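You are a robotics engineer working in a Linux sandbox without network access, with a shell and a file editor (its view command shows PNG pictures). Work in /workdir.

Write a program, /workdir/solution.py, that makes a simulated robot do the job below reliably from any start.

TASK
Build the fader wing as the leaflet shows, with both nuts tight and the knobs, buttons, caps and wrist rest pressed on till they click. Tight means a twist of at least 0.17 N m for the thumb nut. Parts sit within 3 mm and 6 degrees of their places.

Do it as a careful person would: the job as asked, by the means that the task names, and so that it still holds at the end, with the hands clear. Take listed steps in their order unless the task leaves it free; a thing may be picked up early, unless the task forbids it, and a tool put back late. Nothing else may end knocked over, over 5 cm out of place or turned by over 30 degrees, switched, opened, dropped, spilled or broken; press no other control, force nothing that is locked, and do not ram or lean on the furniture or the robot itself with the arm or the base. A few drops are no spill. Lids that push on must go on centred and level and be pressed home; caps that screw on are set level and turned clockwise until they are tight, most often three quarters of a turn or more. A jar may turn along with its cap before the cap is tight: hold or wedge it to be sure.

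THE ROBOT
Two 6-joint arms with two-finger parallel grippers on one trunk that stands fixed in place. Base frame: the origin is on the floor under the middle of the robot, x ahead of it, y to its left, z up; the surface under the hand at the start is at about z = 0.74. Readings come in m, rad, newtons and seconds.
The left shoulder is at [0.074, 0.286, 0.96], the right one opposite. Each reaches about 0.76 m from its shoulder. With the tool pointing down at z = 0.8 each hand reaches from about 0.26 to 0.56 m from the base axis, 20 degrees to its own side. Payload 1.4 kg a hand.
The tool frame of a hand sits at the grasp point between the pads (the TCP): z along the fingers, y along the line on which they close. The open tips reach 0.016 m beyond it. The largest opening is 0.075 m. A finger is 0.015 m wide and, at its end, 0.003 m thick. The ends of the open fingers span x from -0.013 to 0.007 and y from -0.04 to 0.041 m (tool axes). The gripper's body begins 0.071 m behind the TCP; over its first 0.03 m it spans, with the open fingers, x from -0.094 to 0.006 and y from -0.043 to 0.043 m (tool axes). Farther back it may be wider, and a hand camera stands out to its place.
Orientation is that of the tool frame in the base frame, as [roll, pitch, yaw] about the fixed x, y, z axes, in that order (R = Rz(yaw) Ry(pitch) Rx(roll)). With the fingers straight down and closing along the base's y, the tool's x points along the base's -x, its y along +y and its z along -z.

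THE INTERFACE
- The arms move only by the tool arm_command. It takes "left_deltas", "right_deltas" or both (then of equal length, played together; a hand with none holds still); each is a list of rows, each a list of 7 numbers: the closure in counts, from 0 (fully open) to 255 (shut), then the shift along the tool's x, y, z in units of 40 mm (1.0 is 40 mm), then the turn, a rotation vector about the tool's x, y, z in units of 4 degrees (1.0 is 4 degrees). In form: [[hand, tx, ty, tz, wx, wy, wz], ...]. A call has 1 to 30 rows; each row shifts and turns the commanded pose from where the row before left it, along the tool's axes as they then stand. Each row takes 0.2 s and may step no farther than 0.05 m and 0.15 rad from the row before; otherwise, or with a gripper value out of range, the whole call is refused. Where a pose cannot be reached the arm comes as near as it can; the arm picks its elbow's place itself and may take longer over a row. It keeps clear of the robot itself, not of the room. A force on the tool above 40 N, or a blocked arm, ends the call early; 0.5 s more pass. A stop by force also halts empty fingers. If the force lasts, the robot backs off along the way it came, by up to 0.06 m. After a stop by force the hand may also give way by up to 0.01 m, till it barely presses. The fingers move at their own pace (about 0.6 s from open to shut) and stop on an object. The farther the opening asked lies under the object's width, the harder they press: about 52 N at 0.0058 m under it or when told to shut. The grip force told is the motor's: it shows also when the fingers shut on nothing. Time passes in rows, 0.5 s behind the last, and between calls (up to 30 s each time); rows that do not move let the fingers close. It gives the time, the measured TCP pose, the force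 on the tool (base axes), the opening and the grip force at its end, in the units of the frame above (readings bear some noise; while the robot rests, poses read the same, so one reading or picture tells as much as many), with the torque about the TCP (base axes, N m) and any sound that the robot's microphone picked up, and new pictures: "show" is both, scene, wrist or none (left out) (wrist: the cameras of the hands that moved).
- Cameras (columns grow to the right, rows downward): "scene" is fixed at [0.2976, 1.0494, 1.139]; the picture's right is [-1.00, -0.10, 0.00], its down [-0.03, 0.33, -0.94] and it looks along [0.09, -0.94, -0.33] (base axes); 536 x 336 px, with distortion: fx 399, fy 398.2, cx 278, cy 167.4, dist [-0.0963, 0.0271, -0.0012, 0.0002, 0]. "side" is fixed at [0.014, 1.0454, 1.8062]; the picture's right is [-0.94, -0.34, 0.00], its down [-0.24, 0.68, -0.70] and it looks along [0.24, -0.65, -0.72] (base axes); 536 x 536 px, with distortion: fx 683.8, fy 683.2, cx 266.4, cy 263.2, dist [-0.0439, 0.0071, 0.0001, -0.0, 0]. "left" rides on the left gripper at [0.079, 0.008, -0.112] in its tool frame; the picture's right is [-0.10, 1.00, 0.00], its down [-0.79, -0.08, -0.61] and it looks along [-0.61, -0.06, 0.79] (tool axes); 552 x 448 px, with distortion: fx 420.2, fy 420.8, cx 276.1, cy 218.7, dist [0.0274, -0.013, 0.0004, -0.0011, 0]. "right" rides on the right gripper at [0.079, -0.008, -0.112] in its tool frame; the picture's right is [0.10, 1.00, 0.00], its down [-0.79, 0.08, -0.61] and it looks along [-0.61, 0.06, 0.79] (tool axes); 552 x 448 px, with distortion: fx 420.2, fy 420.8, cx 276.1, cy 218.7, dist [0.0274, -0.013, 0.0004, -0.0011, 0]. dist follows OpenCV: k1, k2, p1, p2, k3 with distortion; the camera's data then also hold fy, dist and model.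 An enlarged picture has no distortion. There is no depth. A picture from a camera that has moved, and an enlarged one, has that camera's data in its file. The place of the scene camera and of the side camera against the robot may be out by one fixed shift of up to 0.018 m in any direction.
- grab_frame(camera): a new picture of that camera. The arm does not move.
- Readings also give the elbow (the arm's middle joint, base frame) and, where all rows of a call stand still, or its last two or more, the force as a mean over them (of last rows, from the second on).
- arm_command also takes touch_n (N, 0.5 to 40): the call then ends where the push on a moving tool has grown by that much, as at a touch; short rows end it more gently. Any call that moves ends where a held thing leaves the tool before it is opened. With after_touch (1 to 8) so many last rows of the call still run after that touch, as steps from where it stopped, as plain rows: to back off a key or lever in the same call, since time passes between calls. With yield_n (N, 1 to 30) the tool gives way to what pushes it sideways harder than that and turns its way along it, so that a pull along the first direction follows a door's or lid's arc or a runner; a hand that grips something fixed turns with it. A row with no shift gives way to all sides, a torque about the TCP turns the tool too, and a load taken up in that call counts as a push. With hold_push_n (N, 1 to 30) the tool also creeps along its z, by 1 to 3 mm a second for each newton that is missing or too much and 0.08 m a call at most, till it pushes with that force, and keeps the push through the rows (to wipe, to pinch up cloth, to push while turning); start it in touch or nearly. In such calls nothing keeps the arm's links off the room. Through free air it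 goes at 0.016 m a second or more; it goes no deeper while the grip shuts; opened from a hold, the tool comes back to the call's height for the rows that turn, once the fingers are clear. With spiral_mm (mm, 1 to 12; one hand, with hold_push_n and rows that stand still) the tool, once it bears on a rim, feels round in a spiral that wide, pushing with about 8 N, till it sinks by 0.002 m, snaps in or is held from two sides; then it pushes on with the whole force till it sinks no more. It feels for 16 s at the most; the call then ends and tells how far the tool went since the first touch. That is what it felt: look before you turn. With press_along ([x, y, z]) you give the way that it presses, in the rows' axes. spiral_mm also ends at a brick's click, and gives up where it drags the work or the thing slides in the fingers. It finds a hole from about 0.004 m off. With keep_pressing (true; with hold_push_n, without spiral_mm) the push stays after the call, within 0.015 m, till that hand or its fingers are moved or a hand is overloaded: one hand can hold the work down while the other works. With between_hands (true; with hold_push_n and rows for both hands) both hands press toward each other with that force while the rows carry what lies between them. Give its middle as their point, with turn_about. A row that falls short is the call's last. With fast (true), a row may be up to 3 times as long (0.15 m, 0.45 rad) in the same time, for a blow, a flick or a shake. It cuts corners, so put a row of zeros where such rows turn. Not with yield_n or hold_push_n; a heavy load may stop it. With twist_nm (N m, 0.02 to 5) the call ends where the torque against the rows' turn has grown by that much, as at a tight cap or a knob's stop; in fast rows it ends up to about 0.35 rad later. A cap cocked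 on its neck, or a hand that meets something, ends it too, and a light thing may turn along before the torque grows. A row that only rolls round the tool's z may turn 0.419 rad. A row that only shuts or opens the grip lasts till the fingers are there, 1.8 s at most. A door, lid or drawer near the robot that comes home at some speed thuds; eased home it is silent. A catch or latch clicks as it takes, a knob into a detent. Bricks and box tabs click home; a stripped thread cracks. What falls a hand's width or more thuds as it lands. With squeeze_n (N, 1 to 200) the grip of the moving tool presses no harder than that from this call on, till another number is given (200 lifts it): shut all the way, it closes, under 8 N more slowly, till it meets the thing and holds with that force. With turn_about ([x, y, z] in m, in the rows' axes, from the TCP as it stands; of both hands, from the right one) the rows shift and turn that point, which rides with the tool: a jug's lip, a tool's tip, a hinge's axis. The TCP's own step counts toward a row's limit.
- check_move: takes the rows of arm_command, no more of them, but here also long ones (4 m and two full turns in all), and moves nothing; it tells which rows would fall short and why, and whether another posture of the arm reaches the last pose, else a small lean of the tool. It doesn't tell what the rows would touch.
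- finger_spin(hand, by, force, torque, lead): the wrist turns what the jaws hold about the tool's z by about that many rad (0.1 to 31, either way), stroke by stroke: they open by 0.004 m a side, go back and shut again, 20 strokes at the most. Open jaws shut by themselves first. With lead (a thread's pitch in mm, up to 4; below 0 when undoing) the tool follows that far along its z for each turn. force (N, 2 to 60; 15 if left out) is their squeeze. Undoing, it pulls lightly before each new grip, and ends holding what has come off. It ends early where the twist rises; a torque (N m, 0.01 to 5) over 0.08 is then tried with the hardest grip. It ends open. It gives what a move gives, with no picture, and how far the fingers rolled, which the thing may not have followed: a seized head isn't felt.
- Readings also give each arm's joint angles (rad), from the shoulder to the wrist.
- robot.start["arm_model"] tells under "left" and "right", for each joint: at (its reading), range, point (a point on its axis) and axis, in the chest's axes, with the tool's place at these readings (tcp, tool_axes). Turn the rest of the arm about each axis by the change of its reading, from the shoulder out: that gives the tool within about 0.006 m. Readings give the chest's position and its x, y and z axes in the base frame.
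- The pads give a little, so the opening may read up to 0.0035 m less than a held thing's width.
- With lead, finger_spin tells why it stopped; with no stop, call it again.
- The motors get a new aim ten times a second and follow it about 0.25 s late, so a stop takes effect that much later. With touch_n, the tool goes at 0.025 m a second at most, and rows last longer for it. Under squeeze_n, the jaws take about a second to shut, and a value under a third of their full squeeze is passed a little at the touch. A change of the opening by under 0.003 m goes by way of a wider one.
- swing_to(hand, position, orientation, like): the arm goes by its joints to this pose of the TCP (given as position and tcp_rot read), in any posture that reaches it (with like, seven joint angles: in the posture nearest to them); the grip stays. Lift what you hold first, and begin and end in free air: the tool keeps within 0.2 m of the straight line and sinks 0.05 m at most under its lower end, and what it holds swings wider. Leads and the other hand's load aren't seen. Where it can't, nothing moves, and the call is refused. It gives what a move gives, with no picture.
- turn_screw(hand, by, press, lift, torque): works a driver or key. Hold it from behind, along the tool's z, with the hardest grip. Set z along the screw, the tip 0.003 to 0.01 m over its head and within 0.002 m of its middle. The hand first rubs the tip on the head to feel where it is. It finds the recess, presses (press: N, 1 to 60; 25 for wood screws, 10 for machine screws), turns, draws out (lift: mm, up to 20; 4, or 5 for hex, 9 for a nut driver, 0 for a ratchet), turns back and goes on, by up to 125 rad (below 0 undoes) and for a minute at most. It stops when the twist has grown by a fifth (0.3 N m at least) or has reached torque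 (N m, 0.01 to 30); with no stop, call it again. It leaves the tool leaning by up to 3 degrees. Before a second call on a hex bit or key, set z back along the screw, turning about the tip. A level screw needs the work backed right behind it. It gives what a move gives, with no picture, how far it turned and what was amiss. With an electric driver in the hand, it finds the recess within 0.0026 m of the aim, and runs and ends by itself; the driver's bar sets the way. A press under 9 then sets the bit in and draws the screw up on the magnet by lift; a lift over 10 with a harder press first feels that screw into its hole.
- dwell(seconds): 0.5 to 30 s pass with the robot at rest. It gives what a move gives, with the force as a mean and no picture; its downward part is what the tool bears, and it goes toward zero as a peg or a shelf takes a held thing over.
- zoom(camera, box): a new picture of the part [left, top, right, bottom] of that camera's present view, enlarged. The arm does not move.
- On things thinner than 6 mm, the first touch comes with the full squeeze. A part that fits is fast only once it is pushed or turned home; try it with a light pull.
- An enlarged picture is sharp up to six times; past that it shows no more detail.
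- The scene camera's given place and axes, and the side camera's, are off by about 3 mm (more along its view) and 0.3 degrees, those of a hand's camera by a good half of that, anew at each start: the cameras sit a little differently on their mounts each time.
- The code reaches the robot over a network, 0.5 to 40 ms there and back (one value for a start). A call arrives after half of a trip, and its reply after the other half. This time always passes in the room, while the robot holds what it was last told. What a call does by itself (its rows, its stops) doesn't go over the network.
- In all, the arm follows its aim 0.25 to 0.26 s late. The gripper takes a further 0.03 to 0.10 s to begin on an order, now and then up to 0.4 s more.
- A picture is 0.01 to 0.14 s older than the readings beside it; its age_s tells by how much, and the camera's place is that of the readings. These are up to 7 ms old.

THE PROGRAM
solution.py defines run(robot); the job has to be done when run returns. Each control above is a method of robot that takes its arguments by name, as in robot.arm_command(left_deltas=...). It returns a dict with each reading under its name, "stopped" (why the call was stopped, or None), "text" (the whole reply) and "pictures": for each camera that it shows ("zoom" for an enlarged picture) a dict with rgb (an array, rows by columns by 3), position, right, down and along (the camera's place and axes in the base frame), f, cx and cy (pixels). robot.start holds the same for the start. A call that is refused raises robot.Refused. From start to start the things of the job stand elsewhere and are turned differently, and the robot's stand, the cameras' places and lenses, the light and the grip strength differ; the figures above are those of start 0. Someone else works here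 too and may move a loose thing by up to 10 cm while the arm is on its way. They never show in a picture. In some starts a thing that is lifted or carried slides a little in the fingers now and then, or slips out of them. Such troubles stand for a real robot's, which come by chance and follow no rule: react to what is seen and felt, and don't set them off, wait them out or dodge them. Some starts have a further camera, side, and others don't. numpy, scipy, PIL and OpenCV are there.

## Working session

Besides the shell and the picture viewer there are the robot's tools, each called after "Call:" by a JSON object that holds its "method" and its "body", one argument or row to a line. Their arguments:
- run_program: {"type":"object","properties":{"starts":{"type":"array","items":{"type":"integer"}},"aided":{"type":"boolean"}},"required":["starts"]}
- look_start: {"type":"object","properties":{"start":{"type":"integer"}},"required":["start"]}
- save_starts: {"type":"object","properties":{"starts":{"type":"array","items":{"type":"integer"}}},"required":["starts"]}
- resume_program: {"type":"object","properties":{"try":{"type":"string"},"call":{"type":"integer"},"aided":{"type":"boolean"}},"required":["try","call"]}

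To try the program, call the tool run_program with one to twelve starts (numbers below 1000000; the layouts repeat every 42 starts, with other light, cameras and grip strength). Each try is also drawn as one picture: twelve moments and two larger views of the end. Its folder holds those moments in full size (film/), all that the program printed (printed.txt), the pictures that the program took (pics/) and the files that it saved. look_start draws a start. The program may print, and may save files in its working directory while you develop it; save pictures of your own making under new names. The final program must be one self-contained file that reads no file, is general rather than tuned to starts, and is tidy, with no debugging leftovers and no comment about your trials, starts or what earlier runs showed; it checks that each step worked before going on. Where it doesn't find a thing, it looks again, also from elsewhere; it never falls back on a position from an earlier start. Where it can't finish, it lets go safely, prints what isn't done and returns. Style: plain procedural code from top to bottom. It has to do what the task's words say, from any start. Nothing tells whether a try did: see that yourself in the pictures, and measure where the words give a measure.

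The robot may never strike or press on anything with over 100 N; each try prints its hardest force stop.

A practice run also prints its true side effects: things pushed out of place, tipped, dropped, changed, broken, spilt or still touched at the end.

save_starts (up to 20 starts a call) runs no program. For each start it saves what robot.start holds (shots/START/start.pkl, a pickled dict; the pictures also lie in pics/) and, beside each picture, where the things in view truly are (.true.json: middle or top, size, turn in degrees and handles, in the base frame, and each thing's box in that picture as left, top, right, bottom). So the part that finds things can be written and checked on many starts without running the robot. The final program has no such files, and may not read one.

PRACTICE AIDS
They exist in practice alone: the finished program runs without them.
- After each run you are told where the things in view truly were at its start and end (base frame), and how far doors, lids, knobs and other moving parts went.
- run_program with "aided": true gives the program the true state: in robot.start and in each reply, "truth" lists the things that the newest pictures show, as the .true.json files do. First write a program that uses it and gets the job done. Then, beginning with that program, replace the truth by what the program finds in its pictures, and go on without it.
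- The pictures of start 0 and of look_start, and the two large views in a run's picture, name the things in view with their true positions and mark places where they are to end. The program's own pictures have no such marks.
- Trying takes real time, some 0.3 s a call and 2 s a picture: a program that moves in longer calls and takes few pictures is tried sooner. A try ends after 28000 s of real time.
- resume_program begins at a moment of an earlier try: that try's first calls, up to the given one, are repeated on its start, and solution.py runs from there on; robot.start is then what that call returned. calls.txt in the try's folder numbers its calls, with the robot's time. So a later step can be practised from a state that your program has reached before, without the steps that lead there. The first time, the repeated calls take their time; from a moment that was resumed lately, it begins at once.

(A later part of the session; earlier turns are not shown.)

```bash
cd /workdir && cat dev/x6.py
```

```text
def take(world,kind,index):
    real=list(world['fitted']); seats=list(SEATS); SEATS[len(real)]=seats[index]
    try:
      for _ in range(6):
        move=choose_move(world,kind)
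        note('MOVE',kind,move['arm']['side'],move['make_goals'].__name__,float(move['cost']),move['tool'][:3,2])
        if kind=='plate':
            arm=take_arm(world,'left'); travel(arm,shifted(move['goal']@move['grasp']['tool'],Z*.03),CARRYING); sight_chassis(world,arm,'nut',move['goal'])
        move=approach(world,move); hold=move and grip(world,move)
        if hold and move['make_goals'] is board_goals: set_aside(world,move,hold)
        elif hold: return move,hold
    finally: SEATS[:]=seats
def where(arm,hold,tool): return np.r_[difference(tool@hold['pose'],tool_pose(arm)@hold['pose'])]*1000
def trials(world,kind,index,plan):
    move,hold=take(world,kind,index); arm=move['arm']; planned=inv(world['chassis'])@move['goal']
    mouth=(KINDS[kind]['mouth']-KINDS[kind].get('short',0))*MM; rng=np.random.default_rng(int(arm['joints'][0]*1e6)%9999)
    hover=lambda: shifted(world['chassis']@planned@inv(hold['pose']),Z*max(mouth+.014,.032))
    travel(arm,hover(),CARRYING+.015,obstacle_map(world))
    for k,(size,method) in enumerate(plan+[(0,0)]*3):
        aside=turn(Z*rng.uniform(0,6.3))@X*size*MM
        tool=aim_at_seat(world,arm,hold,planned,aside)
        if tool is None: return None
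        s='%s aside %s m%d miss %.1f dip %s'%(kind,aside[:2]*1000,method,DEV['miss']*1000,where(arm,hold,tool)[:3]); arm['heard']=''
        if method==0:
            for sway in(1.8,2.5,3.2,4):
                press(arm,tool,2,sway,15); s+=' w%s'%where(arm,hold,tool)[:3]
                if height_over(arm,tool)<mouth-.0035: break
        else:
            t=arm['reply']['time_s']
            r=arm['robot'].arm_command(left_deltas=[[255,0,0,0,0,0,0]]*4,hold_push_n=5,spiral_mm=method,press_along=(-tool_pose(arm)[2,:3]).tolist())
            take_reply(arm,r); s+=' S%s %.0fs F%s'%(where(arm,hold,tool)[:3],r['time_s']-t,r['left_ft_force']); renew_aim(arm,at_ease(arm))
        if mouth>.008 and height_over(arm,tool)<mouth-.0035: glide(arm,tool,step=.003); s+=' g%s'%where(arm,hold,tool)[:3]
        press(arm,tool,5); note('TRIAL',s,'p',where(arm,hold,tool),arm['heard'])
        if k>=len(plan) and height_over(arm,tool)<mouth-.0025: break
        glide(arm,shifted(tool,Z*mouth),hover())
    return move,hold,tool
def leave(world,move,kind):
    arm=move['arm']; let_go(arm,move['gap']); seat=inv(world['chassis'])@move['goal']; inspect(world,arm,kind,seat)
    world['fitted'].append((kind,pose(position=np.array(dict(SEATS[::-1])[kind])*MM))); world['assembly']=assembly_shape(world); map_ground(world)
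def spin(world,arm):
    seat=pose(position=np.array([-20,90,35])*MM); height=.0055
    def at(yaw):
        c=carry(world['chassis']@seat,Z*(height+.012)); A=pointing_down(heading(c-arm['foot'])+yaw); return pose(A,c-A@PAD)
    def sweep(a,b): return drive(arm,[joints_for(arm,at(y)) for y in np.linspace(a,b,int(abs(b-a)/.135)+2)])
    def state(y): return np.r_[difference(at(y),tool_pose(arm))]*1000,(arm['aim']-arm['joints'])*1000,arm['reply']['left_moment'][2],arm['width']*1000,arm['reply']['left_grip_force'],arm['heard']
    sweep(-arm['joints'][5],-1.9); note('SPIN first',*state(-1.9))
    for squeeze in [8]*13+[5,12,16,20,26,34,200]:
        set_opening(arm,.042); sweep(-1.9,1.9); note('BACK',*state(1.9)[:1])
        DEV['tag']='spin'; view=sight_chassis(world,arm,'nut',world['chassis']@seat); view=look(arm,carry(world['chassis']@seat,Z*.012),.05)
        frame,score=max((track(view,NUT,shifted(world['chassis']@seat,Z*h*MM),.002,(.0002,.0002,.004,.005,.005,.03),800) for h in(0,2,4,6)),key=lambda f:f[1])
        keep('fit',name='nut',pose=frame,view=view['n'],score=score)
        off=carry(inv(world['chassis']@seat),frame[:3,3]); note('NUT',float(score),off*1000); height=max(off[2],0)
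        line_up(arm,pose(),at(1.9),(.002,.002,1))
        set_opening(arm,0,squeeze); sweep(1.9,-1.9); note('SPIN',squeeze,*state(-1.9))
    let_go(arm,.01)
def run(robot):
    robot=Recorder(robot); DEV['tag']='cal'; cv2.setNumThreads(1); k=int(_os.getcwd().split('start')[1])
    world=set_up(robot)
    plan=[(0,0),(1.5,0),(1.5,5),(3.5,0),(1.5,0),(1.5,10),(2.3,0),(0,0),(2.3,5),(1,0)]
    if k in(0,4,6):
        leave(world,trials(world,'plate',4,[(0,0),(3,0),(3,5),(3,10),(2,0)])[0],'plate')
        move,hold,tool=trials(world,'nut',5,[]); spin(world,move['arm'])
    elif k in(2,5,9):
        leave(world,trials(world,'fader',0,plan)[0],'fader'); trials(world,'cap',15,plan)
    else:
        leave(world,trials(world,'button',7,plan)[0],'button'); trials(world,'wrist rest',19,plan[:5])
```

```bash
cd /workdir && for k in 2 5 13 8 9 0; do echo "== $k"; grep -E "TRIAL|MOVE" runs/021_start$k/log.txt | cut -c1-230 | head -34; done
```

```text
== 2
[203] MOVE fader left seat_goals 0.581 [ 0.4  0.  -0.9]
[232] TRIAL fader aside [0. 0.] m0 miss 0.7 dip [ 0.2 -1.4  3. ] w[ 0.5 -1.1  1.9] p [ 0.3 -0.6  1.   2.9  4.8 -1. ] 
[250] TRIAL fader aside [1.5 0.2] m0 miss 0.3 dip [ 3.9 -0.6  6.9] w[4.7 0.6 7.2] w[ 4.7 -1.   7.1] w[ 5.1 -1.5  7. ] w[ 5.3 -1.   7.1] p [  4.8  -1.4   6.7   3.1 -10.5 -18.4] 
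[268] TRIAL fader aside [ 0.6 -1.4] m5 miss 0.2 dip [ 0.4 -1.   6.9] S[-0.2  0.7  0.3] 8s F[-1.8, 0.1, 3.1] p [-0.1  0.5  0.4 13.6 15.3 -1.5] 
[290] TRIAL fader aside [-3.1 -1.6] m0 miss 0.5 dip [ 0.9 -0.6  7.3] w[1.7 0.4 7.4] w[ 1.8 -0.3  7.5] w[2.2 1.2 7.2] w[4.3 1.  7.8] p [ 3.2  1.8  6.2  5.4 -3.7 -5.1] 
[307] TRIAL fader aside [ 1.5 -0.1] m0 miss 0.3 dip [4.7 0.5 7. ] w[ 5.1 -0.1  7. ] w[5.5 0.2 6.9] w[5.7 0.1 6.6] w[ 5.6 -1.7  6.7] p [  5.5  -0.2   6.5   3.4 -10.2 -14.7] 
[319] TRIAL fader aside [-0.5 -1.4] m10 miss 0.6 dip [1.2 2.3 2.6] S[ 0.2 -1.3  1.1] 17s F[4.3, 1.4, 5.9] p [ 0.9  1.2  0.9 13.2  8.   2.8] 
[341] TRIAL fader aside [-0.7  2.2] m0 miss 0.8 dip [3.3 0.6 7.9] w[ 3.4 -0.3  7.9] w[3.6 0.4 7.9] w[ 3.4 -0.4  8. ] w[ 4.8 -4.1  7.7] p [  4.6  -3.    7.4  -6.8  -8.3 -10.6] 
[351] TRIAL fader aside [0. 0.] m0 miss 0.4 dip [1.2 0.7 2.8] w[ 1.4 -0.7  1.5] p [ 1.2 -0.1  0.8 -1.4  4.6  0.6] 
[371] TRIAL fader aside [2.3 0.2] m5 miss 0.9 dip [ 2.7 -0.8  7.4] S[ 3.5 -0.9  5.3] 17s F[4.5, 0.4, 6.7] p [  1.4   0.1   4.6   9.6 -12.4   3.5] 
[385] TRIAL fader aside [0.6 0.8] m0 miss 0.7 dip [-0.2 -1.4  2.7] w[ 0.1 -1.   1.2] p [0.7 0.7 0.8 2.4 2.8 1.4] 
[397] TRIAL fader aside [-0. -0.] m0 miss 1.1 dip [0.5 0.8 3.4] w[0.8 0.1 2. ] w[0.8 1.3 1.3] p [ 0.8  2.   0.7  7.6  1.7 -1.3] 
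[401] MOVE cap left seat_goals 2.148 [-0.3 -0.2 -0.9]
[438] TRIAL cap aside [0. 0.] m0 miss 0.7 dip [-1.5 -0.2  9.3] w[ 0.8 -0.5  3.8] g[0.  0.3 1.8] p [ 1.1 -0.1  1.1  2.6 -2.8 -3.3] snap
[452] TRIAL cap aside [ 1.4 -0.4] m0 miss 0.5 dip [-1.9  0.8  7.8] w[-1.   0.2  2.6] g[-1.4 -0.1  1.8] p [-0.1 -0.4  1.6  4.8  1.6 -9.2] 
[469] TRIAL cap aside [-1.4 -0.5] m5 miss 1.2 dip [-1.8 -1.1  8.5] S[-3.1 -3.1  7.3] 18s F[7.8, 1.7, 7.9] g[-3.3 -0.6  8.4] p [-1.8 -0.5  7.7 -0.3  9.6 -1.6] 
[492] TRIAL cap aside [-0.1  3.5] m0 miss 1.6 dip [-0.6 -1.2 15.5] w[-1.6 -1.8  6.7] g[-2.1 -1.6  7.3] p [-0.8 -1.2  6.7 -9.1  6.6 10.2] snap
[508] TRIAL cap aside [ 0.1 -1.5] m0 miss 0.2 dip [-0.2  1.2 10.6] w[-0.1  0.9 10.1] w[-0.1  0.4 10. ] w[-0.1  0.6 10. ] w[ 0.   0.6 10. ] p [ 1.1  0.2  9.1 -7.1  7.6 -2.2] 
[520] TRIAL cap aside [0.4 1.5] m10 miss 1.1 dip [-2.  -0.3  8.7] S[-0.8 -0.7  3.4] 11s F[0.3, 0.2, 3.4] g[-2.  -0.9  3.2] p [-0.5 -0.7  2.7 -3.8  2.6  3.5] 
[540] TRIAL cap aside [ 1.2 -2. ] m0 miss 0.4 dip [-0.6 -0.4 10.5] w[-0.7 -0.5  9.7] w[-0.5  0.   9.7] w[-0.6 -0.1  9.6] w[-0.6 -0.4  9.6] p [ 0.8 -0.1  9.1 -9.3 11.1 -1.7] 
[557] TRIAL cap aside [ 0. -0.] m0 miss 0.1 dip [-1.6  0.4  9.7] w[-1.6  0.3  8. ] w[-1.8 -0.   7.9] w[-1.9  0.2  7.7] w[-2.9  0.   7.8] p [-1.5  0.3  6.9 -1.9 18.6  1.8] 
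[574] TRIAL cap aside [ 1.4 -1.8] m5 miss 1.4 dip [-0.7 -0.5 10.4] S[-3.  -3.8  9.1] 17s F[1.4, 2.4, 5.7] p [-1.6 -1.7  8.5 -8.8 25.6 -0.9] 
[594] TRIAL cap aside [ 0.2 -1. ] m0 miss 0.9 dip [-0.6 -0.3 10.7] w[-0.8 -0.3  9.9] w[-0.9 -0.8  9.9] w[-1.1 -1.1  9.8] w[-1.1 -1.2  9.9] p [  0.   -0.8   8.7  -3.5  12.  -11.8] 
[615] TRIAL cap aside [0. 0.] m0 miss 0.4 dip [-1.5  0.6  8.8] w[-2.9  0.1  8.3] w[-3.2  0.2  8.2] w[-3.9 -0.   8.5] w[-4.2 -0.3  8.4] p [-2.8 -0.   7.3  3.9 22.6 -3.6] 
== 5
[237] MOVE fader left seat_goals 0.175 [ 0.2 -0.1 -1. ]
[266] TRIAL fader aside [0. 0.] m0 miss 0.3 dip [-0.6 -0.9  3.8] w[-0.4 -0.7  4.6] w[-0.5 -0.9  4.5] w[-0.6 -0.5  4.4] w[-0.7 -0.7  4.3] p [-1.2 -0.4  3.9 -1.7 14.6 -3.5] 
[282] TRIAL fader aside [-0.9  1.2] m0 miss 0.7 dip [-0.4 -0.9  4.4] w[-0.4 -1.1  4.6] w[-0.5 -1.1  4.5] w[-0.5 -1.6  4.3] w[-0.8 -1.   4.4] p [-1.  -1.2  3.9 -9.  10.4 -2.5] 
[295] TRIAL fader aside [ 1.3 -0.8] m5 miss 0.3 dip [ 0.1 -0.1  3.9] S[ 2.2  0.1 -1.7] 18s F[-7.8, -1.4, 7.7] p [  1.4  -0.8  -1.5 -14.4   5.2  -4. ] 
[307] TRIAL fader aside [2.2 2.7] m0 miss 0.3 dip [0.3 0.1 6. ] w[ 2.2 -0.2  5.9] w[ 2.2 -0.3  5.8] w[ 4.2 -0.6  5.6] w[ 3.7 -1.8  5.6] p [  3.6  -2.7   5.3  -5.1  -5.5 -13.1] 
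[317] TRIAL fader aside [ 1.5 -0.2] m0 miss 0.3 dip [-0.8  0.6  3.9] w[ 1.4 -0.4  2.5] w[1.3 0.3 0.7] p [ 0.6 -0.1 -1.1 -4.5  1.9 -2. ] 
[330] TRIAL fader aside [-1.   1.2] m10 miss 1.4 dip [0.6 1.4 5.8] S[ 3.5 -2.6 -0.3] 13s F[2.4, -0.5, 2.9] p [ 3.9 -1.  -1.  11.2 -6.9  2. ] 
[348] TRIAL fader aside [ 1.7 -1.6] m0 miss 0.4 dip [ 0.7 -0.4  5.8] w[4.  0.2 6. ] w[5.6 0.7 5.7] w[ 6.5 -0.6  5.5] w[7.7 0.6 5.5] p [  6.9   0.8   4.8  -1.8 -17.6  -8.8] 
[362] TRIAL fader aside [-0.  0.] m0 miss 1.0 dip [ 0.9 -0.4  4.2] w[ 1.9 -1.3  2.7] w[ 2.1 -1.   1.3] p [ 1.9 -1.1 -1.2  5.2 -0.5 -4.4] 
[374] TRIAL fader aside [-1.7 -1.6] m5 miss 0.9 dip [ 0.  -0.2  5.4] S[-1.1  3.5  3. ] 17s F[-4.2, -2.0, 6.1] p [-1.   1.5  3.9 -1.8 21.2 -4.8] 
[384] TRIAL fader aside [0.9 0.4] m0 miss 1.2 dip [-0.5 -0.3  1.8] w[0.5 0.9 0.2] p [ 0.4  0.2 -0.7 -5.5  1.7  1.2] 
[400] TRIAL fader aside [-0.  0.] m0 miss 1.2 dip [0.5 0.6 2.9] w[ 1.  -0.1  1.7] p [ 0.7  0.3 -0.6 -0.8  2.9  3.8] 
[404] MOVE cap left seat_goals 1.410 [ 0.4 -0.  -0.9]
[433] TRIAL cap aside [ 0. -0.] m0 miss 1.1 dip [-0.1  0.3 10.4] w[0.1 0.8 9.6] w[-0.2 -1.6  6.5] g[-0.6  3.1  1.9] p [-0.5  2.   1.2 12.9  0.4 -1.9] snap
[454] TRIAL cap aside [-1.4 -0.6] m0 miss 0.3 dip [-1.5  0.5  9.1] w[ 1.7 -0.8  8.8] w[1.7 1.2 8.4] w[0.5 1.8 8. ] w[1.1 1.6 6.5] g[-0.   1.2  1.8] p [ 0.2  2.2  1.5  5.2 -4.  -2. ] 
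[477] TRIAL cap aside [0.1 1.5] m5 miss 0.7 dip [-1.7 -1.2  8.4] S[-1.5  3.1  1.3] 11s F[-0.6, -1.0, 4.1] g[-1.2  0.9  1.4] p [-1.1  1.2  1.  -3.1  3.9 -4.3] 
[497] TRIAL cap aside [3.  1.8] m0 miss 0.9 dip [ 0.1 -2.  10.3] w[ 1.5 -1.  10. ] w[ 4.1 -1.2  9.6] w[ 5.  -1.6  9.2] w[ 6.5 -0.9  9.2] p [  5.9  -1.9   8.5  -3.6 -16.5  -1.5] 
[522] TRIAL cap aside [-1.4 -0.4] m0 miss 0.6 dip [-1.3 -0.3  8.3] w[-1.   0.6  8.7] w[-0.8  0.1  8.6] w[-0.6  0.8  8.6] w[0.7 0.  8.7] p [ 0.5  0.8  8.3 14.7 11.  -3.6] 
[546] TRIAL cap aside [1.  1.1] m10 miss 0.9 dip [-1.9  0.2  7.2] S[-0.8 -2.3  1.8] 18s F[-6.5, 2.3, 4.7] g[-1.7  0.9  2.7] p [-1.6  0.8  1.9 11.1  4.9 -4. ] 
[560] TRIAL cap aside [-2.1  0.9] m0 miss 0.7 dip [-0.2  0.7  9.2] w[ 0.9 -2.8  6.3] g[0.7 0.4 2.6] p [ 0.9  0.8  1.4  5.8 -0.2 -0.2] snap
== 13
[182] MOVE button left seat_goals 0.742 [-0.3  0.2 -0.9]
[215] TRIAL button aside [0. 0.] m0 miss 0.9 dip [-0.8 -0.8  4. ] w[ 0.9 -0.7 -0. ] p [ 0.4 -1.1 -1.1 -2.8  6.1  0.5] 
[229] TRIAL button aside [0.2 1.5] m0 miss 0.3 dip [-0.3 -0.9  4.6] w[ 0.1 -0.6  3.9] w[ 0.2 -1.8  0.3] p [ 0.  -2.8 -0.7 -7.2  4.5 -2. ] 
[244] TRIAL button aside [-0.9 -1.2] m5 miss 1.1 dip [-0.5 -0.6  4.6] S[ 2.   0.9 -0.8] 9s F[1.5, -0.2, 0.5] p [  1.   -0.3  -2.4  17.   -1.3 -19.6] snap
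[255] TRIAL button aside [ 1.4 -3.2] m0 miss 1.2 dip [-1.1  1.   4.5] w[-0.9  1.7  2.7] p [-1.9  1.3 -0.9  0.8  9.4  3.5] 
[266] TRIAL button aside [1.5 0. ] m0 miss 0.4 dip [-1.6  0.9  3.8] w[-0.9 -0.1  0.1] p [-1.1 -0.8 -1.2  1.6  7.7 -0.7] 
[279] TRIAL button aside [-1.2 -0.9] m10 miss 0.1 dip [-0.6 -0.8  5.3] S[2.1 0.6 0.1] 3s F[-0.3, -0.7, 1.7] p [ 1.8  0.3 -1.1 14.6  4.1 -5.7] 
[301] TRIAL button aside [0.1 2.3] m0 miss 0.6 dip [-0.2  0.4  5. ] w[ 0.5 -0.1  5.1] w[0.6 0.9 4.9] w[0.6 1.6 5. ] w[1.  0.8 5.2] p [ 0.8  1.6  4.5 17.   7.4 -7.3] 
[313] TRIAL button aside [0. 0.] m0 miss 1.4 dip [-1.   0.9  4.2] w[ 0.4 -0.2  1.6] p [  0.5  -0.9  -0.8 -12.4   1.7  -0.2] 
[325] TRIAL button aside [-1.7 -1.5] m5 miss 0.6 dip [-0.5  0.5  5.5] S[ 2.2  0.5 -0.7] 9s F[1.5, -1.1, 0.5] p [  1.5  -0.7  -2.3  14.2  -4.5 -18.5] snap
[338] TRIAL button aside [-0.8 -0.5] m0 miss 0.3 dip [-0.6 -0.7  4.4] w[ 1.  -0.4  1.2] p [ 0.8 -1.1 -0.9 -4.7  2.6 -2.2] 
[349] TRIAL button aside [0. 0.] m0 miss 1.2 dip [-1.   0.4  4.2] w[ 0.5 -0.8  0.8] p [ 0.1 -0.4 -0.8 -4.9  4.4 -0.8] 
[353] MOVE wrist rest left seat_goals 0.114 [ 0. -0. -1.]
[379] TRIAL wrist rest aside [-0. -0.] m0 miss 0.9 dip [-1.3 -0.4  3.8] w[ 1.2 -1.1  1.1] p [ 1.  -1.6 -3.3 -3.7  2.7 -3.3] 
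[391] TRIAL wrist rest aside [-1.1  1. ] m0 miss 1.5 dip [-1.1  0.6  4.6] w[-0.1  0.   4.5] w[0.1 0.3 4.3] w[0.6 0.1 4.2] w[1.2 0.2 4.1] p [ 1.2  0.5  3.9  6.9  7.3 -3.3] 
[404] TRIAL wrist rest aside [-1.  -1.1] m5 miss 0.3 dip [-1.   1.2  4.8] S[-2.  -1.1  3.6] 17s F[-2.7, 2.3, 6.3] p [-1.3  0.2  4.   9.2 -0.2 11.3] 
[419] TRIAL wrist rest aside [ 3.1 -1.5] m0 miss 0.4 dip [0.9 0.3 6.9] w[1.5 0.4 6.8] w[1.6 1.2 6.7] w[1.6 1.3 6.7] w[5.2 0.5 6.6] p [  5.    0.7   6.4   4.4 -11.    9.4] 
[438] TRIAL wrist rest aside [-1.3 -0.7] m0 miss 1.0 dip [-2.1  0.7  3.7] w[-1.1  0.8  3.7] w[-1.1  0.2  3.7] w[-0.8  1.1  3.7] w[-1.1  0.3  3.7] p [-1.2  0.8  3.4  1.2 14.3 11.4] 
[452] TRIAL wrist rest aside [0. 0.] m0 miss 0.3 dip [-1.3  0.5  3.9] w[-0.7 -0.   3.8] w[-1.  -0.5  3.7] w[-1.  -0.3  3.7] w[-1.  -0.3  3.8] p [-1.4  0.1  3.5  3.7 15.5 11.3] 
== 8
[172] MOVE button right board_goals 0.049 [ 0.  0. -1.]
[189] MOVE button left seat_goals 0.034 [-0. -0. -1.]
[214] TRIAL button aside [ 0. -0.] m0 miss 0.2 dip [-1.   0.1  4.3] w[-0.  -0.7  0.8] p [ 0.1 -0.3  0.2 -2.7  6.7 -0.8] 
[223] TRIAL button aside [ 0.8 -1.3] m0 miss 1.0 dip [-0.9 -1.2  4.3] w[-0.6  1.1  1. ] p [-0.5  1.2  0.3 -1.7 12.  -2.3] 
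[243] TRIAL button aside [-1.4 -0.5] m5 miss 1.6 dip [-0.1 -0.3  5.6] S[ 2.  -0.7 -0.6] 6s F[-0.8, 0.8, -0.3] p [ 2.  -0.4 -1.  -1.6  5.5  5.5] snap
[255] TRIAL button aside [ 1.3 -3.3] m0 miss 1.0 dip [-0.7  0.7  5.6] w[-0.4  0.6  5.7] w[-0.4  0.8  5.8] w[-0.5  1.   5.7] w[-0.5  1.3  5.8] p [-0.6  0.7  5.4 -1.8 11.5 -3.1] 
[276] TRIAL button aside [ 1.5 -0.2] m0 miss 0.8 dip [-1.1  0.7  4.1] w[-0.7 -0.   0.3] p [-0.7  0.9 -0.3  1.6  7.6  1.6] 
[289] TRIAL button aside [-1.1 -1. ] m10 miss 1.3 dip [-0.9 -0.1  5.3] S[ 1.4  1.3 -0.7] 4s F[0.0, 0.1, 1.2] p [ 1.2  0.4 -1.1  4.1  0.2 -2.3] snap
[304] TRIAL button aside [ 0.6 -2.2] m0 miss 0.6 dip [-0.4  0.8  5.4] w[0.1 1.9 0.5] p [-0.2  2.1  0.   3.2  9.1  0.8] 
[317] TRIAL button aside [-0. -0.] m0 miss 0.7 dip [-1.  -1.2  4.6] w[ 0.4 -1.4  0.8] p [ 0.5 -1.   0.2 -0.7  5.4 -8.2] 
[327] TRIAL button aside [ 1.  -2.1] m5 miss 0.9 dip [-0.  -1.3  5.4] S[-0.4  1.5  5.4] 18s F[1.5, -1.6, 4.5] p [ -0.2  -0.3   5.2 -11.7   1.8   5.2] 
[336] TRIAL button aside [0.9 0.4] m0 miss 0.7 dip [-1.4 -1.   4.2] w[-0.8 -1.2  0.7] p [-0.6 -0.7  0.2 -0.6 12.7 -5.4] 
[355] TRIAL button aside [-0.  0.] m0 miss 0.7 dip [-1.  -0.6  4.3] w[0.7 0.4 0.6] p [ 0.6 -0.4  0.1 -0.1  6.3 -4.1] 
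[359] MOVE wrist rest left seat_goals 0.066 [ 0. -0. -1.]
[383] TRIAL wrist rest aside [ 0. -0.] m0 miss 1.2 dip [-1.1  0.   4.6] w[-0.6 -0.4  4.5] w[-0.4 -0.   4.1] w[-0.2  0.5  4.1] w[ 1.4 -2.   1.7] p [ 1.2 -2.9 -2.  -3.8  3.1 -3.8] 
[395] TRIAL wrist rest aside [-0.2  1.5] m0 miss 0.3 dip [-1.7 -0.2  3.9] w[-1.5 -0.6  3.9] w[-1.  -0.4  3.8] w[-2.  -0.9  3.6] w[-1.7 -0.3  3.6] p [-1.7 -0.4  3.5  7.7 11.4 10.8] 
[406] TRIAL wrist rest aside [-0.8 -1.2] m5 miss 0.3 dip [-1.3  1.7  4.4] S[-1.1 -1.2  4.9] 17s F[-2.8, 4.8, 7.5] p [-0.1  0.7  4.   6.5 16.9  8.1] 
[423] TRIAL wrist rest aside [ 2.7 -2.2] m0 miss 0.4 dip [ 0.9 -0.   6.6] w[1.5 0.  6.7] w[ 1.2 -0.4  6.7] w[ 0.6 -4.   4.9] w[-1.4 -1.4  3.2] p [-1.4 -0.2  0.8  5.5  8.1 -2.9] 
[445] TRIAL wrist rest aside [-1.4 -0.6] m0 miss 1.1 dip [-1.6  0.8  4.3] w[-1.3 -0.3  4.1] w[-1.2  0.   4.1] w[-1.8 -0.2  4.1] w[-1.5  0.2  4. ] p [-1.7 -0.1  3.9  9.7 12.7  9.8] 
[465] TRIAL wrist rest aside [ 0. -0.] m0 miss 0.5 dip [-1.1  1.5  4. ] w[-1.2  0.   4. ] w[-0.9  0.5  4. ] w[-1.   0.5  4. ] w[-1.4 -0.1  3.9] p [-1.3  0.3  3.9  7.8  7.3 10.3] 
[477] TRIAL wrist rest aside [ 0. -0.] m0 miss 0.7 dip [-1.4  1.9  3.8] w[-1.1  1.2  4. ] w[-1.   1.1  3.9] w[-0.6  1.9  3.9] w[-0.9  1.4  3.9] p [-1.1  1.3  3.7  8.4 13.4  9.1] 
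[493] TRIAL wrist rest aside [ 0. -0.] m0 miss 1.1 dip [-1.6  1.5  3.8] w[-0.7  0.7  3.9] w[-0.7  0.5  4. ] w[-0.3  1.3  3.9] w[ 1.5 -1.3  2.4] p [ 1.1 -1.1  0.8 -4.1  0.4 -4.1] 
== 9
[200] MOVE fader left seat_goals 0.504 [ 0.3  0.  -0.9]
== 0
[187] MOVE plate left seat_goals 0.236 [ 0.  -0.1 -1. ]
```

```bash
cd /workdir && cat src/a_head.py src/c_arm.py
```

```text
"""Builds the fader wing with two soft arms and their hand cameras.

Poses are 4 x 4 matrices in the base frame, in metres; the shapes of things are given in millimetres.
"""
import contextlib
import functools
import itertools

import cv2
import numpy as np
from scipy.optimize import least_squares
from scipy.spatial import ConvexHull
from scipy.spatial.transform import Rotation

MM = 0.001
DEGREE = np.pi / 180
X, Y, Z = np.eye(3)
inv = np.linalg.inv
norm = np.linalg.norm


# ---------------------------------------------------------------- geometry

def pose(rotation=np.eye(3), position=(0, 0, 0)):
    result = np.eye(4)
    result[:3, :3], result[:3, 3] = rotation, position
    return result


def turn(vector):
    return cv2.Rodrigues(np.asarray(vector, float))[0]


def turn_vector(rotation):
    return Rotation.from_matrix(rotation).as_rotvec()


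def unit(vectors):
    return vectors / (norm(vectors, axis=-1, keepdims=True) + 1e-12)


def swing_between(first, second):
    """The shortest turn that takes one direction to another."""
    axis = np.cross(first, second)
    return unit(axis) * np.arctan2(norm(axis), first @ second)


def carry(frame, points):
    return points @ frame[:3, :3].T + frame[:3, 3]


def shifted(frame, shift):
    return pose(frame[:3, :3], frame[:3, 3] + shift)


def turned(frame, vector, pivot):
    rotation = turn(vector)
    return pose(rotation, pivot - rotation @ pivot) @ frame


def difference(first, second):
    """The shift and the turn that lead from one pose to another."""
    return second[:3, 3] - first[:3, 3], turn_vector(second[:3, :3] @ first[:3, :3].T)


def straight(first, second, step, angle=0.1):
    """Evenly spaced poses after the first, up to the second."""
    shift, vector = difference(first, second)
    count = int(max(norm(shift) / step, norm(vector) / angle)) + 1
    return [pose(turn(vector * share) @ first[:3, :3], first[:3, 3] + shift * share)
            for share in np.arange(1, count + 1) / count]


def heading(vector):
    return np.arctan2(vector[1], vector[0])


def pointing_down(yaw, pitch=0.0, roll=0.0):
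    """Tool axes with the camera looking toward yaw; pitch lowers the camera's side of the hand."""
    return turn(Z * yaw) @ turn(Y * (np.pi - pitch)) @ turn(X * roll)


# ---------------------------------------------------------------- the arms

SHOULDER, UPPER_ARM, FOREARM, WRIST = 0.02, 0.264, np.hypot(0.245, 0.06), 0.0739
FOREARM_BEND = np.arctan2(0.06, 0.245)
WRIST_TO_TCP = np.array([0.044, 0.0, 0.1663])
PAD = np.array([0.001, 0.0, 0.011])                          # where the fingertips hold a thing, from the TCP
JOINT_LOW = np.array([-2.5, -1.45, 0.42, -1.49, -1.48, -2.02])
JOINT_HIGH = np.array([2.5, 2.0, 2.9, 1.49, 1.48, 2.02])
LINK_WEIGHTS = 9.81 * np.array([0.0, 1.3, 1.0, 0.45, 0.4, 0.7])
STIFFNESS = np.array([80.0, 80.0, 80.0, 10.0, 10.0, 10.0])   # N m per rad that a motor trails its aim
FLEX = np.array([0.0, 1.7, 1.5, 11.0, 6.0, 0.0]) * 1e-3      # rad per N m that the readings miss
PLAY = np.array([2.5, 0.9, 0.9, 1.3, 1.3, 0.8]) * 1e-3       # rad that a pulling motor runs ahead of its joint
FRICTION = np.array([5.5, 10.5, 10, 11, 13, 10]) * 1e-3      # rad of lead that keeps an unloaded joint moving
DROOP = np.array([0.0, 0.35, 0.6, 0.0, 0.0, 0.0]) * 1e-3     # rad per N m that a joint rests below its aim


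def chain(joints):
    """Points on the joint axes, these axes and the tool's pose, from the arm's foot."""
    swing = turn(Z * joints[0])
    pitches = np.cumsum(joints[1:4]) - [0, FOREARM_BEND, 0]
    links = np.c_[np.sin(pitches), np.zeros(3), np.cos(pitches)] * [[UPPER_ARM], [FOREARM], [WRIST]]
    points = np.cumsum([0 * X, SHOULDER * X, *links, 0 * X], axis=0) @ swing.T
    wrist = swing @ turn(Y * pitches[2])
    axes = wrist @ turn(X * joints[4]) @ turn(Z * joints[5])
    return (points, np.array([Z, *[swing[:, 1]] * 3, wrist[:, 0], axes[:, 2]]),
            pose(axes, points[5] + axes @ WRIST_TO_TCP))


def solve_chain(tool):
    """The joint angles that give a tool pose, from the arm's foot, with the elbow up."""
    wrist = tool[:3, 3] - tool[:3, :3] @ WRIST_TO_TCP
    swing = heading(wrist)
    axes = turn(-Z * swing) @ tool[:3, :3]
    pitch = np.arctan2(axes[0, 2], axes[2, 2]) % (2 * np.pi)
    out, up = norm(wrist[:2]) - SHOULDER - WRIST * np.sin(pitch), wrist[2] - WRIST * np.cos(pitch)
    elbow = np.arccos(np.clip((out ** 2 + up ** 2 - UPPER_ARM ** 2 - FOREARM ** 2) / (2 * UPPER_ARM * FOREARM), -1, 1))
    lean = np.arctan2(out, up) - np.arctan2(FOREARM * np.sin(elbow), UPPER_ARM + FOREARM * np.cos(elbow))
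    return np.array([swing, lean, elbow + FOREARM_BEND, pitch - lean - elbow - FOREARM_BEND,
                     -np.arcsin(np.clip(axes[1, 2], -1, 1)), np.arctan2(axes[1, 0], axes[1, 1])])


def burden(joints):
    """The torque of the arm's own weight on each joint."""
    points, axes, tool = chain(joints)
    middles = np.vstack([(points[:4] + points[1:5]) / 2, points[5] + [[0, 0, 0.02], [0.015, 0, 0.08]] @ tool[:3, :3].T])
    levers = ((middles[None] - points[:, None]) * np.cross(-Z, axes)[:, None]).sum(2)
    return np.triu(levers) @ LINK_WEIGHTS


def read_pose(reply, side):
    return pose(Rotation.from_euler("xyz", reply[side + "_tcp_rot"]).as_matrix(), reply[side + "_position"])


def camera_pose(picture):
    axes = Rotation.from_matrix(np.c_[picture["right"], picture["down"], picture["along"]])
    return pose(axes.as_matrix(), picture["position"])


def new_arm(robot, side):
    start = robot.start
    mount = inv(read_pose(start, side)) @ camera_pose(start["pictures"][side])
    foot = np.add(start["chest position"], np.multiply(start["arm_model"][side]["point"][0], [1, 1, 0]))
    arm = {"robot": robot, "side": side, "foot": foot, "lens": start["pictures"][side], "read_mount": mount,
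           "mount": mount, "base": pose(position=foot), "fitted_base": pose(position=foot),
           "offsets": np.zeros(6), "sightings": [],
           "load": 0.0, "sticking": np.full((2, 6), 1.55), "closure": 0, "heard": "", "parked": False, "shunned": []}
    take_reply(arm, start)
    arm["aim"] = arm["joints"]
    return arm


def take_reply(arm, reply):
    side = arm["side"]
    arm["joints"] = solve_chain(shifted(read_pose(reply, side), -arm["foot"]))
    arm["width"] = reply[side + "_gripper_width"]
    arm["heard"] += str(reply.get("heard", ""))
    arm["reply"] = reply
    set_load(arm, arm["load"])


def set_load(arm, newtons):
    """Reckons the joints' friction, droop and bending with a weight in the hand."""
    arm["load"], torques = newtons, burden(arm["joints"])
    carried = newtons * joint_rates(arm, true_pose(arm, arm["joints"])[:3, 3])[:, 2]
    arm["friction"] = FRICTION + 1.15e-3 * np.abs(torques - carried)
    arm["droop"] = carried / STIFFNESS - DROOP * torques
    arm["bend"] = -FLEX * carried


def lost_motion(arm):
    """How far the joints lag behind their readings by gear play and under a load."""
    return PLAY * np.tanh(2.5 * (arm["aim"] - arm["joints"] - arm["droop"]) / arm["friction"]) - arm["bend"]


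def true_pose(arm, joints):
    return arm["base"] @ chain(joints + arm["offsets"] + FLEX * burden(joints))[2]


def tool_pose(arm):
    """Where the tool truly is."""
    return true_pose(arm, arm["joints"] - lost_motion(arm))


def joints_for(arm, tool):
    joints = solve_chain(inv(arm["base"]) @ tool) - arm["offsets"]
    return joints - FLEX * burden(joints)


def reach_margin(arm, tool):
    joints = joints_for(arm, tool)
    return min((joints - JOINT_LOW).min(), (JOINT_HIGH - joints).min())


def rows_through(arm, poses):
    steps = [inv(first) @ second for first, second in zip([chain(arm["aim"])[2], *poses], poses)]
    return [[arm["closure"], *(step[:3, 3] / 0.04).tolist(), *(turn_vector(step[:3, :3]) / (4 * DEGREE)).tolist()]
            for step in steps]


def send(arm, aims, **options):
    """Aims the motors at these joint angles in turn. Tells whether the call ran to its end."""
    aims = np.clip(aims, JOINT_LOW - 0.035, JOINT_HIGH + 0.035)
    corners = [chain(aim)[2] for aim in [arm["aim"], *aims]]
    rows = rows_through(arm, [tool for pair in zip(corners, corners[1:]) for tool in straight(*pair, 0.048, 0.145)])
    arm["aim"] = aims[-1]
    before = arm["joints"]  #dev
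    for first in range(0, len(rows), 30):
        reply = arm["robot"].arm_command(**{arm["side"] + "_deltas": rows[first:first + 30]}, **options)
        take_reply(arm, reply)
        if reply["stopped"] or "out of reach" in reply["text"]:
            renew_aim(arm, arm["joints"])
            return False
    keep("send", side=arm["side"], aims=aims, before=before, after=arm["joints"], reply={k: v for k, v in reply.items() if k.startswith(arm["side"] + "_")})  #dev
    return True


def renew_aim(arm, aim):
    """Tells the motors their aim outright: the steps from aim to aim drift, and a stop of either arm cancels them."""
    side, tool = arm["side"], shifted(chain(aim)[2], arm["foot"])
    arm["aim"] = aim
    with contextlib.suppress(arm["robot"].Refused):
        take_reply(arm, arm["robot"].swing_to(hand=side, position=tool[:3, 3].tolist(),
                                              orientation=Rotation.from_matrix(tool[:3, :3]).as_euler("xyz").tolist(),
                                              like=list(arm["reply"][side + "_joint angles"])))
        note("renewed", (aim - arm["joints"]) * 1000, level=2)


def robot_allows(arm, tool):
    """Asks the robot whether the hand can come down to a pose, with some room to spare, without meeting the trunk."""
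    last = [joints_for(arm, shifted(tool, [-0.005, 0, height])) for height in (0.1, 0.05, -0.005)]
    path = [*np.linspace(arm["aim"], np.clip(last[0], JOINT_LOW, JOINT_HIGH), 6)[1:], *last[1:]]
    rows = rows_through(arm, [chain(np.clip(joints, JOINT_LOW, JOINT_HIGH))[2] for joints in path])
    return arm["side"] + " hand would fall short" not in arm["robot"].check_move(**{arm["side"] + "_deltas": rows})


def present(arm):
    return arm["joints"] - lost_motion(arm)


def at_ease(arm):
    """The aim at which no motor pulls on its joint."""
    return arm["joints"] + arm["droop"]


def drive(arm, goals):
    """Takes the joints through the goals, each led by as much as its friction needs."""
    last, ways, aims = present(arm), np.zeros(6), []
    for goal in goals:
        moving = np.abs(goal - last) > 0.001
        ways, last = np.where(moving, np.sign(goal - last), ways), np.where(moving, goal, last)
        aims.append(last - arm["bend"] + arm["droop"] + ways * arm["friction"])
    return send(arm, aims + aims[-1:] * 2)


def glide(arm, *goals, step=0.008):
    """Moves the tool on straight lines through the goals."""
    legs = zip([tool_pose(arm), *goals], goals)
    return drive(arm, [joints_for(arm, tool) for leg in legs for tool in straight(*leg, step, 0.06)])


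def joint_rates(arm, point):
    """For each joint, how a point that rides on the tool shifts and turns with it."""
    points, axes, _ = chain(arm["joints"] + arm["offsets"])
    return np.c_[np.cross(axes, point - carry(arm["base"], points)), axes]


def nudge(arm, change):
    """Moves joints by less than they jump when they break loose, with a short tug. Learns how hard each sticks."""
    before, ways, ease = present(arm), np.sign(change), at_ease(arm)
    cells = (ways > 0).astype(int), np.arange(6)
    send(arm, [ease + ways * arm["sticking"][cells] * arm["friction"] + 1.6 * change, ease, ease])
    short = ways * (change + before - present(arm)) / arm["friction"]
    arm["sticking"][cells] = np.clip(arm["sticking"][cells] + np.clip(short, -0.3, 0.3), 1, [3, 1.9, 3, 3, 3, 3])
    note("nudge", change * 1000, (present(arm) - before) * 1000, arm["sticking"][cells], level=2)


def line_up(arm, held, goal, tolerance, gap=0.0):
    """Nudges a frame that rides on the tool till a dip of the shoulder by the gap would bring it to the goal.

    The tolerances are sideways, in height and in yaw. Gives the distance that is left.
    """
    sticking, misses = arm["sticking"].copy(), []
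    while True:
        now = tool_pose(arm) @ held
        shift, vector = difference(now, goal)
        rates = joint_rates(arm, now[:3, 3])[:, [0, 1, 2, 5]]
        along_arc = np.eye(4) - np.outer([0, 0, 1, 0], rates[1] * [1, 1, 0, 0] / rates[1, 2])
        miss, rates = np.r_[shift, vector[2]] @ along_arc + [0, 0, gap, 0], rates @ along_arc
        note("line_up", miss * 1000, vector[:2] * 1000, level=2)
        misses.append(norm(miss[:3]))
        wrong = np.array([norm(miss[:2]), abs(miss[2]), abs(miss[3])]) > tolerance
        if not wrong.any():
            return misses[-1]
        if len(misses) > 10 or (len(misses) > 3 and min(misses[-3:]) > max(0.002, 0.75 * misses[-4])):
            arm["sticking"] = sticking
            return misses[-1]
        joints, rows = ([1, 3, 4, 5], [0, 1, 2, 3]) if wrong[1] else ([3, 4, 5], [0, 1, 3])
        change = np.zeros(6)
        change[joints] = np.linalg.lstsq(rates[joints][:, rows].T, miss[rows], rcond=0.02)[0]
        nudge(arm, np.clip(change, -0.014, 0.014) * (np.abs(change) > [0, 0, 0, 0.0006, 0.0008, tolerance[2] / 2]))


def dip(arm, depth):
    """Lowers the hand by the shoulder alone, which keeps the other joints where they were nudged."""
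    shoulder = np.eye(6)[1]
    lead = depth / -joint_rates(arm, tool_pose(arm)[:3, 3])[1, 2]
    send(arm, [at_ease(arm) + shoulder * (1.3 * arm["friction"] + lead * share) for share in (0.3, 0.6, 1, 1)])


def height_over(arm, tool):
    return (tool_pose(arm) - tool)[2, 3]


def press(arm, goal, force, sway=1.0, rows=7):
    """Presses the tool down toward a pose beneath it. A sway of 1 just shakes the wrist free of its friction."""
    goal = shifted(goal, Z * height_over(arm, goal))
    aim = joints_for(arm, goal) - arm["bend"] + arm["droop"] + arm["friction"] * [0, 1, 0, 0, 0, 0]
    aim -= force * joint_rates(arm, carry(goal, PAD))[:, 2] / STIFFNESS
    waves = np.sin(np.arange(rows)[:, None] * [1.05, 1.57, 1.57, 0.85, 1.25, 1.05] + [1.57, 0, 3.14, 0, 4.71, 0.5])
    return send(arm, [(arm["aim"] + aim) / 2, *(aim + waves * arm["friction"] * [1, 0.3, 0.3, sway, sway, sway]), aim])


def set_opening(arm, width, squeeze=200):
    arm["closure"] = int(np.clip(255 * (1 - width / 0.075), 0, 255))
    send(arm, [at_ease(arm)] * (3 if squeeze == 200 else 7), squeeze_n=squeeze)
```

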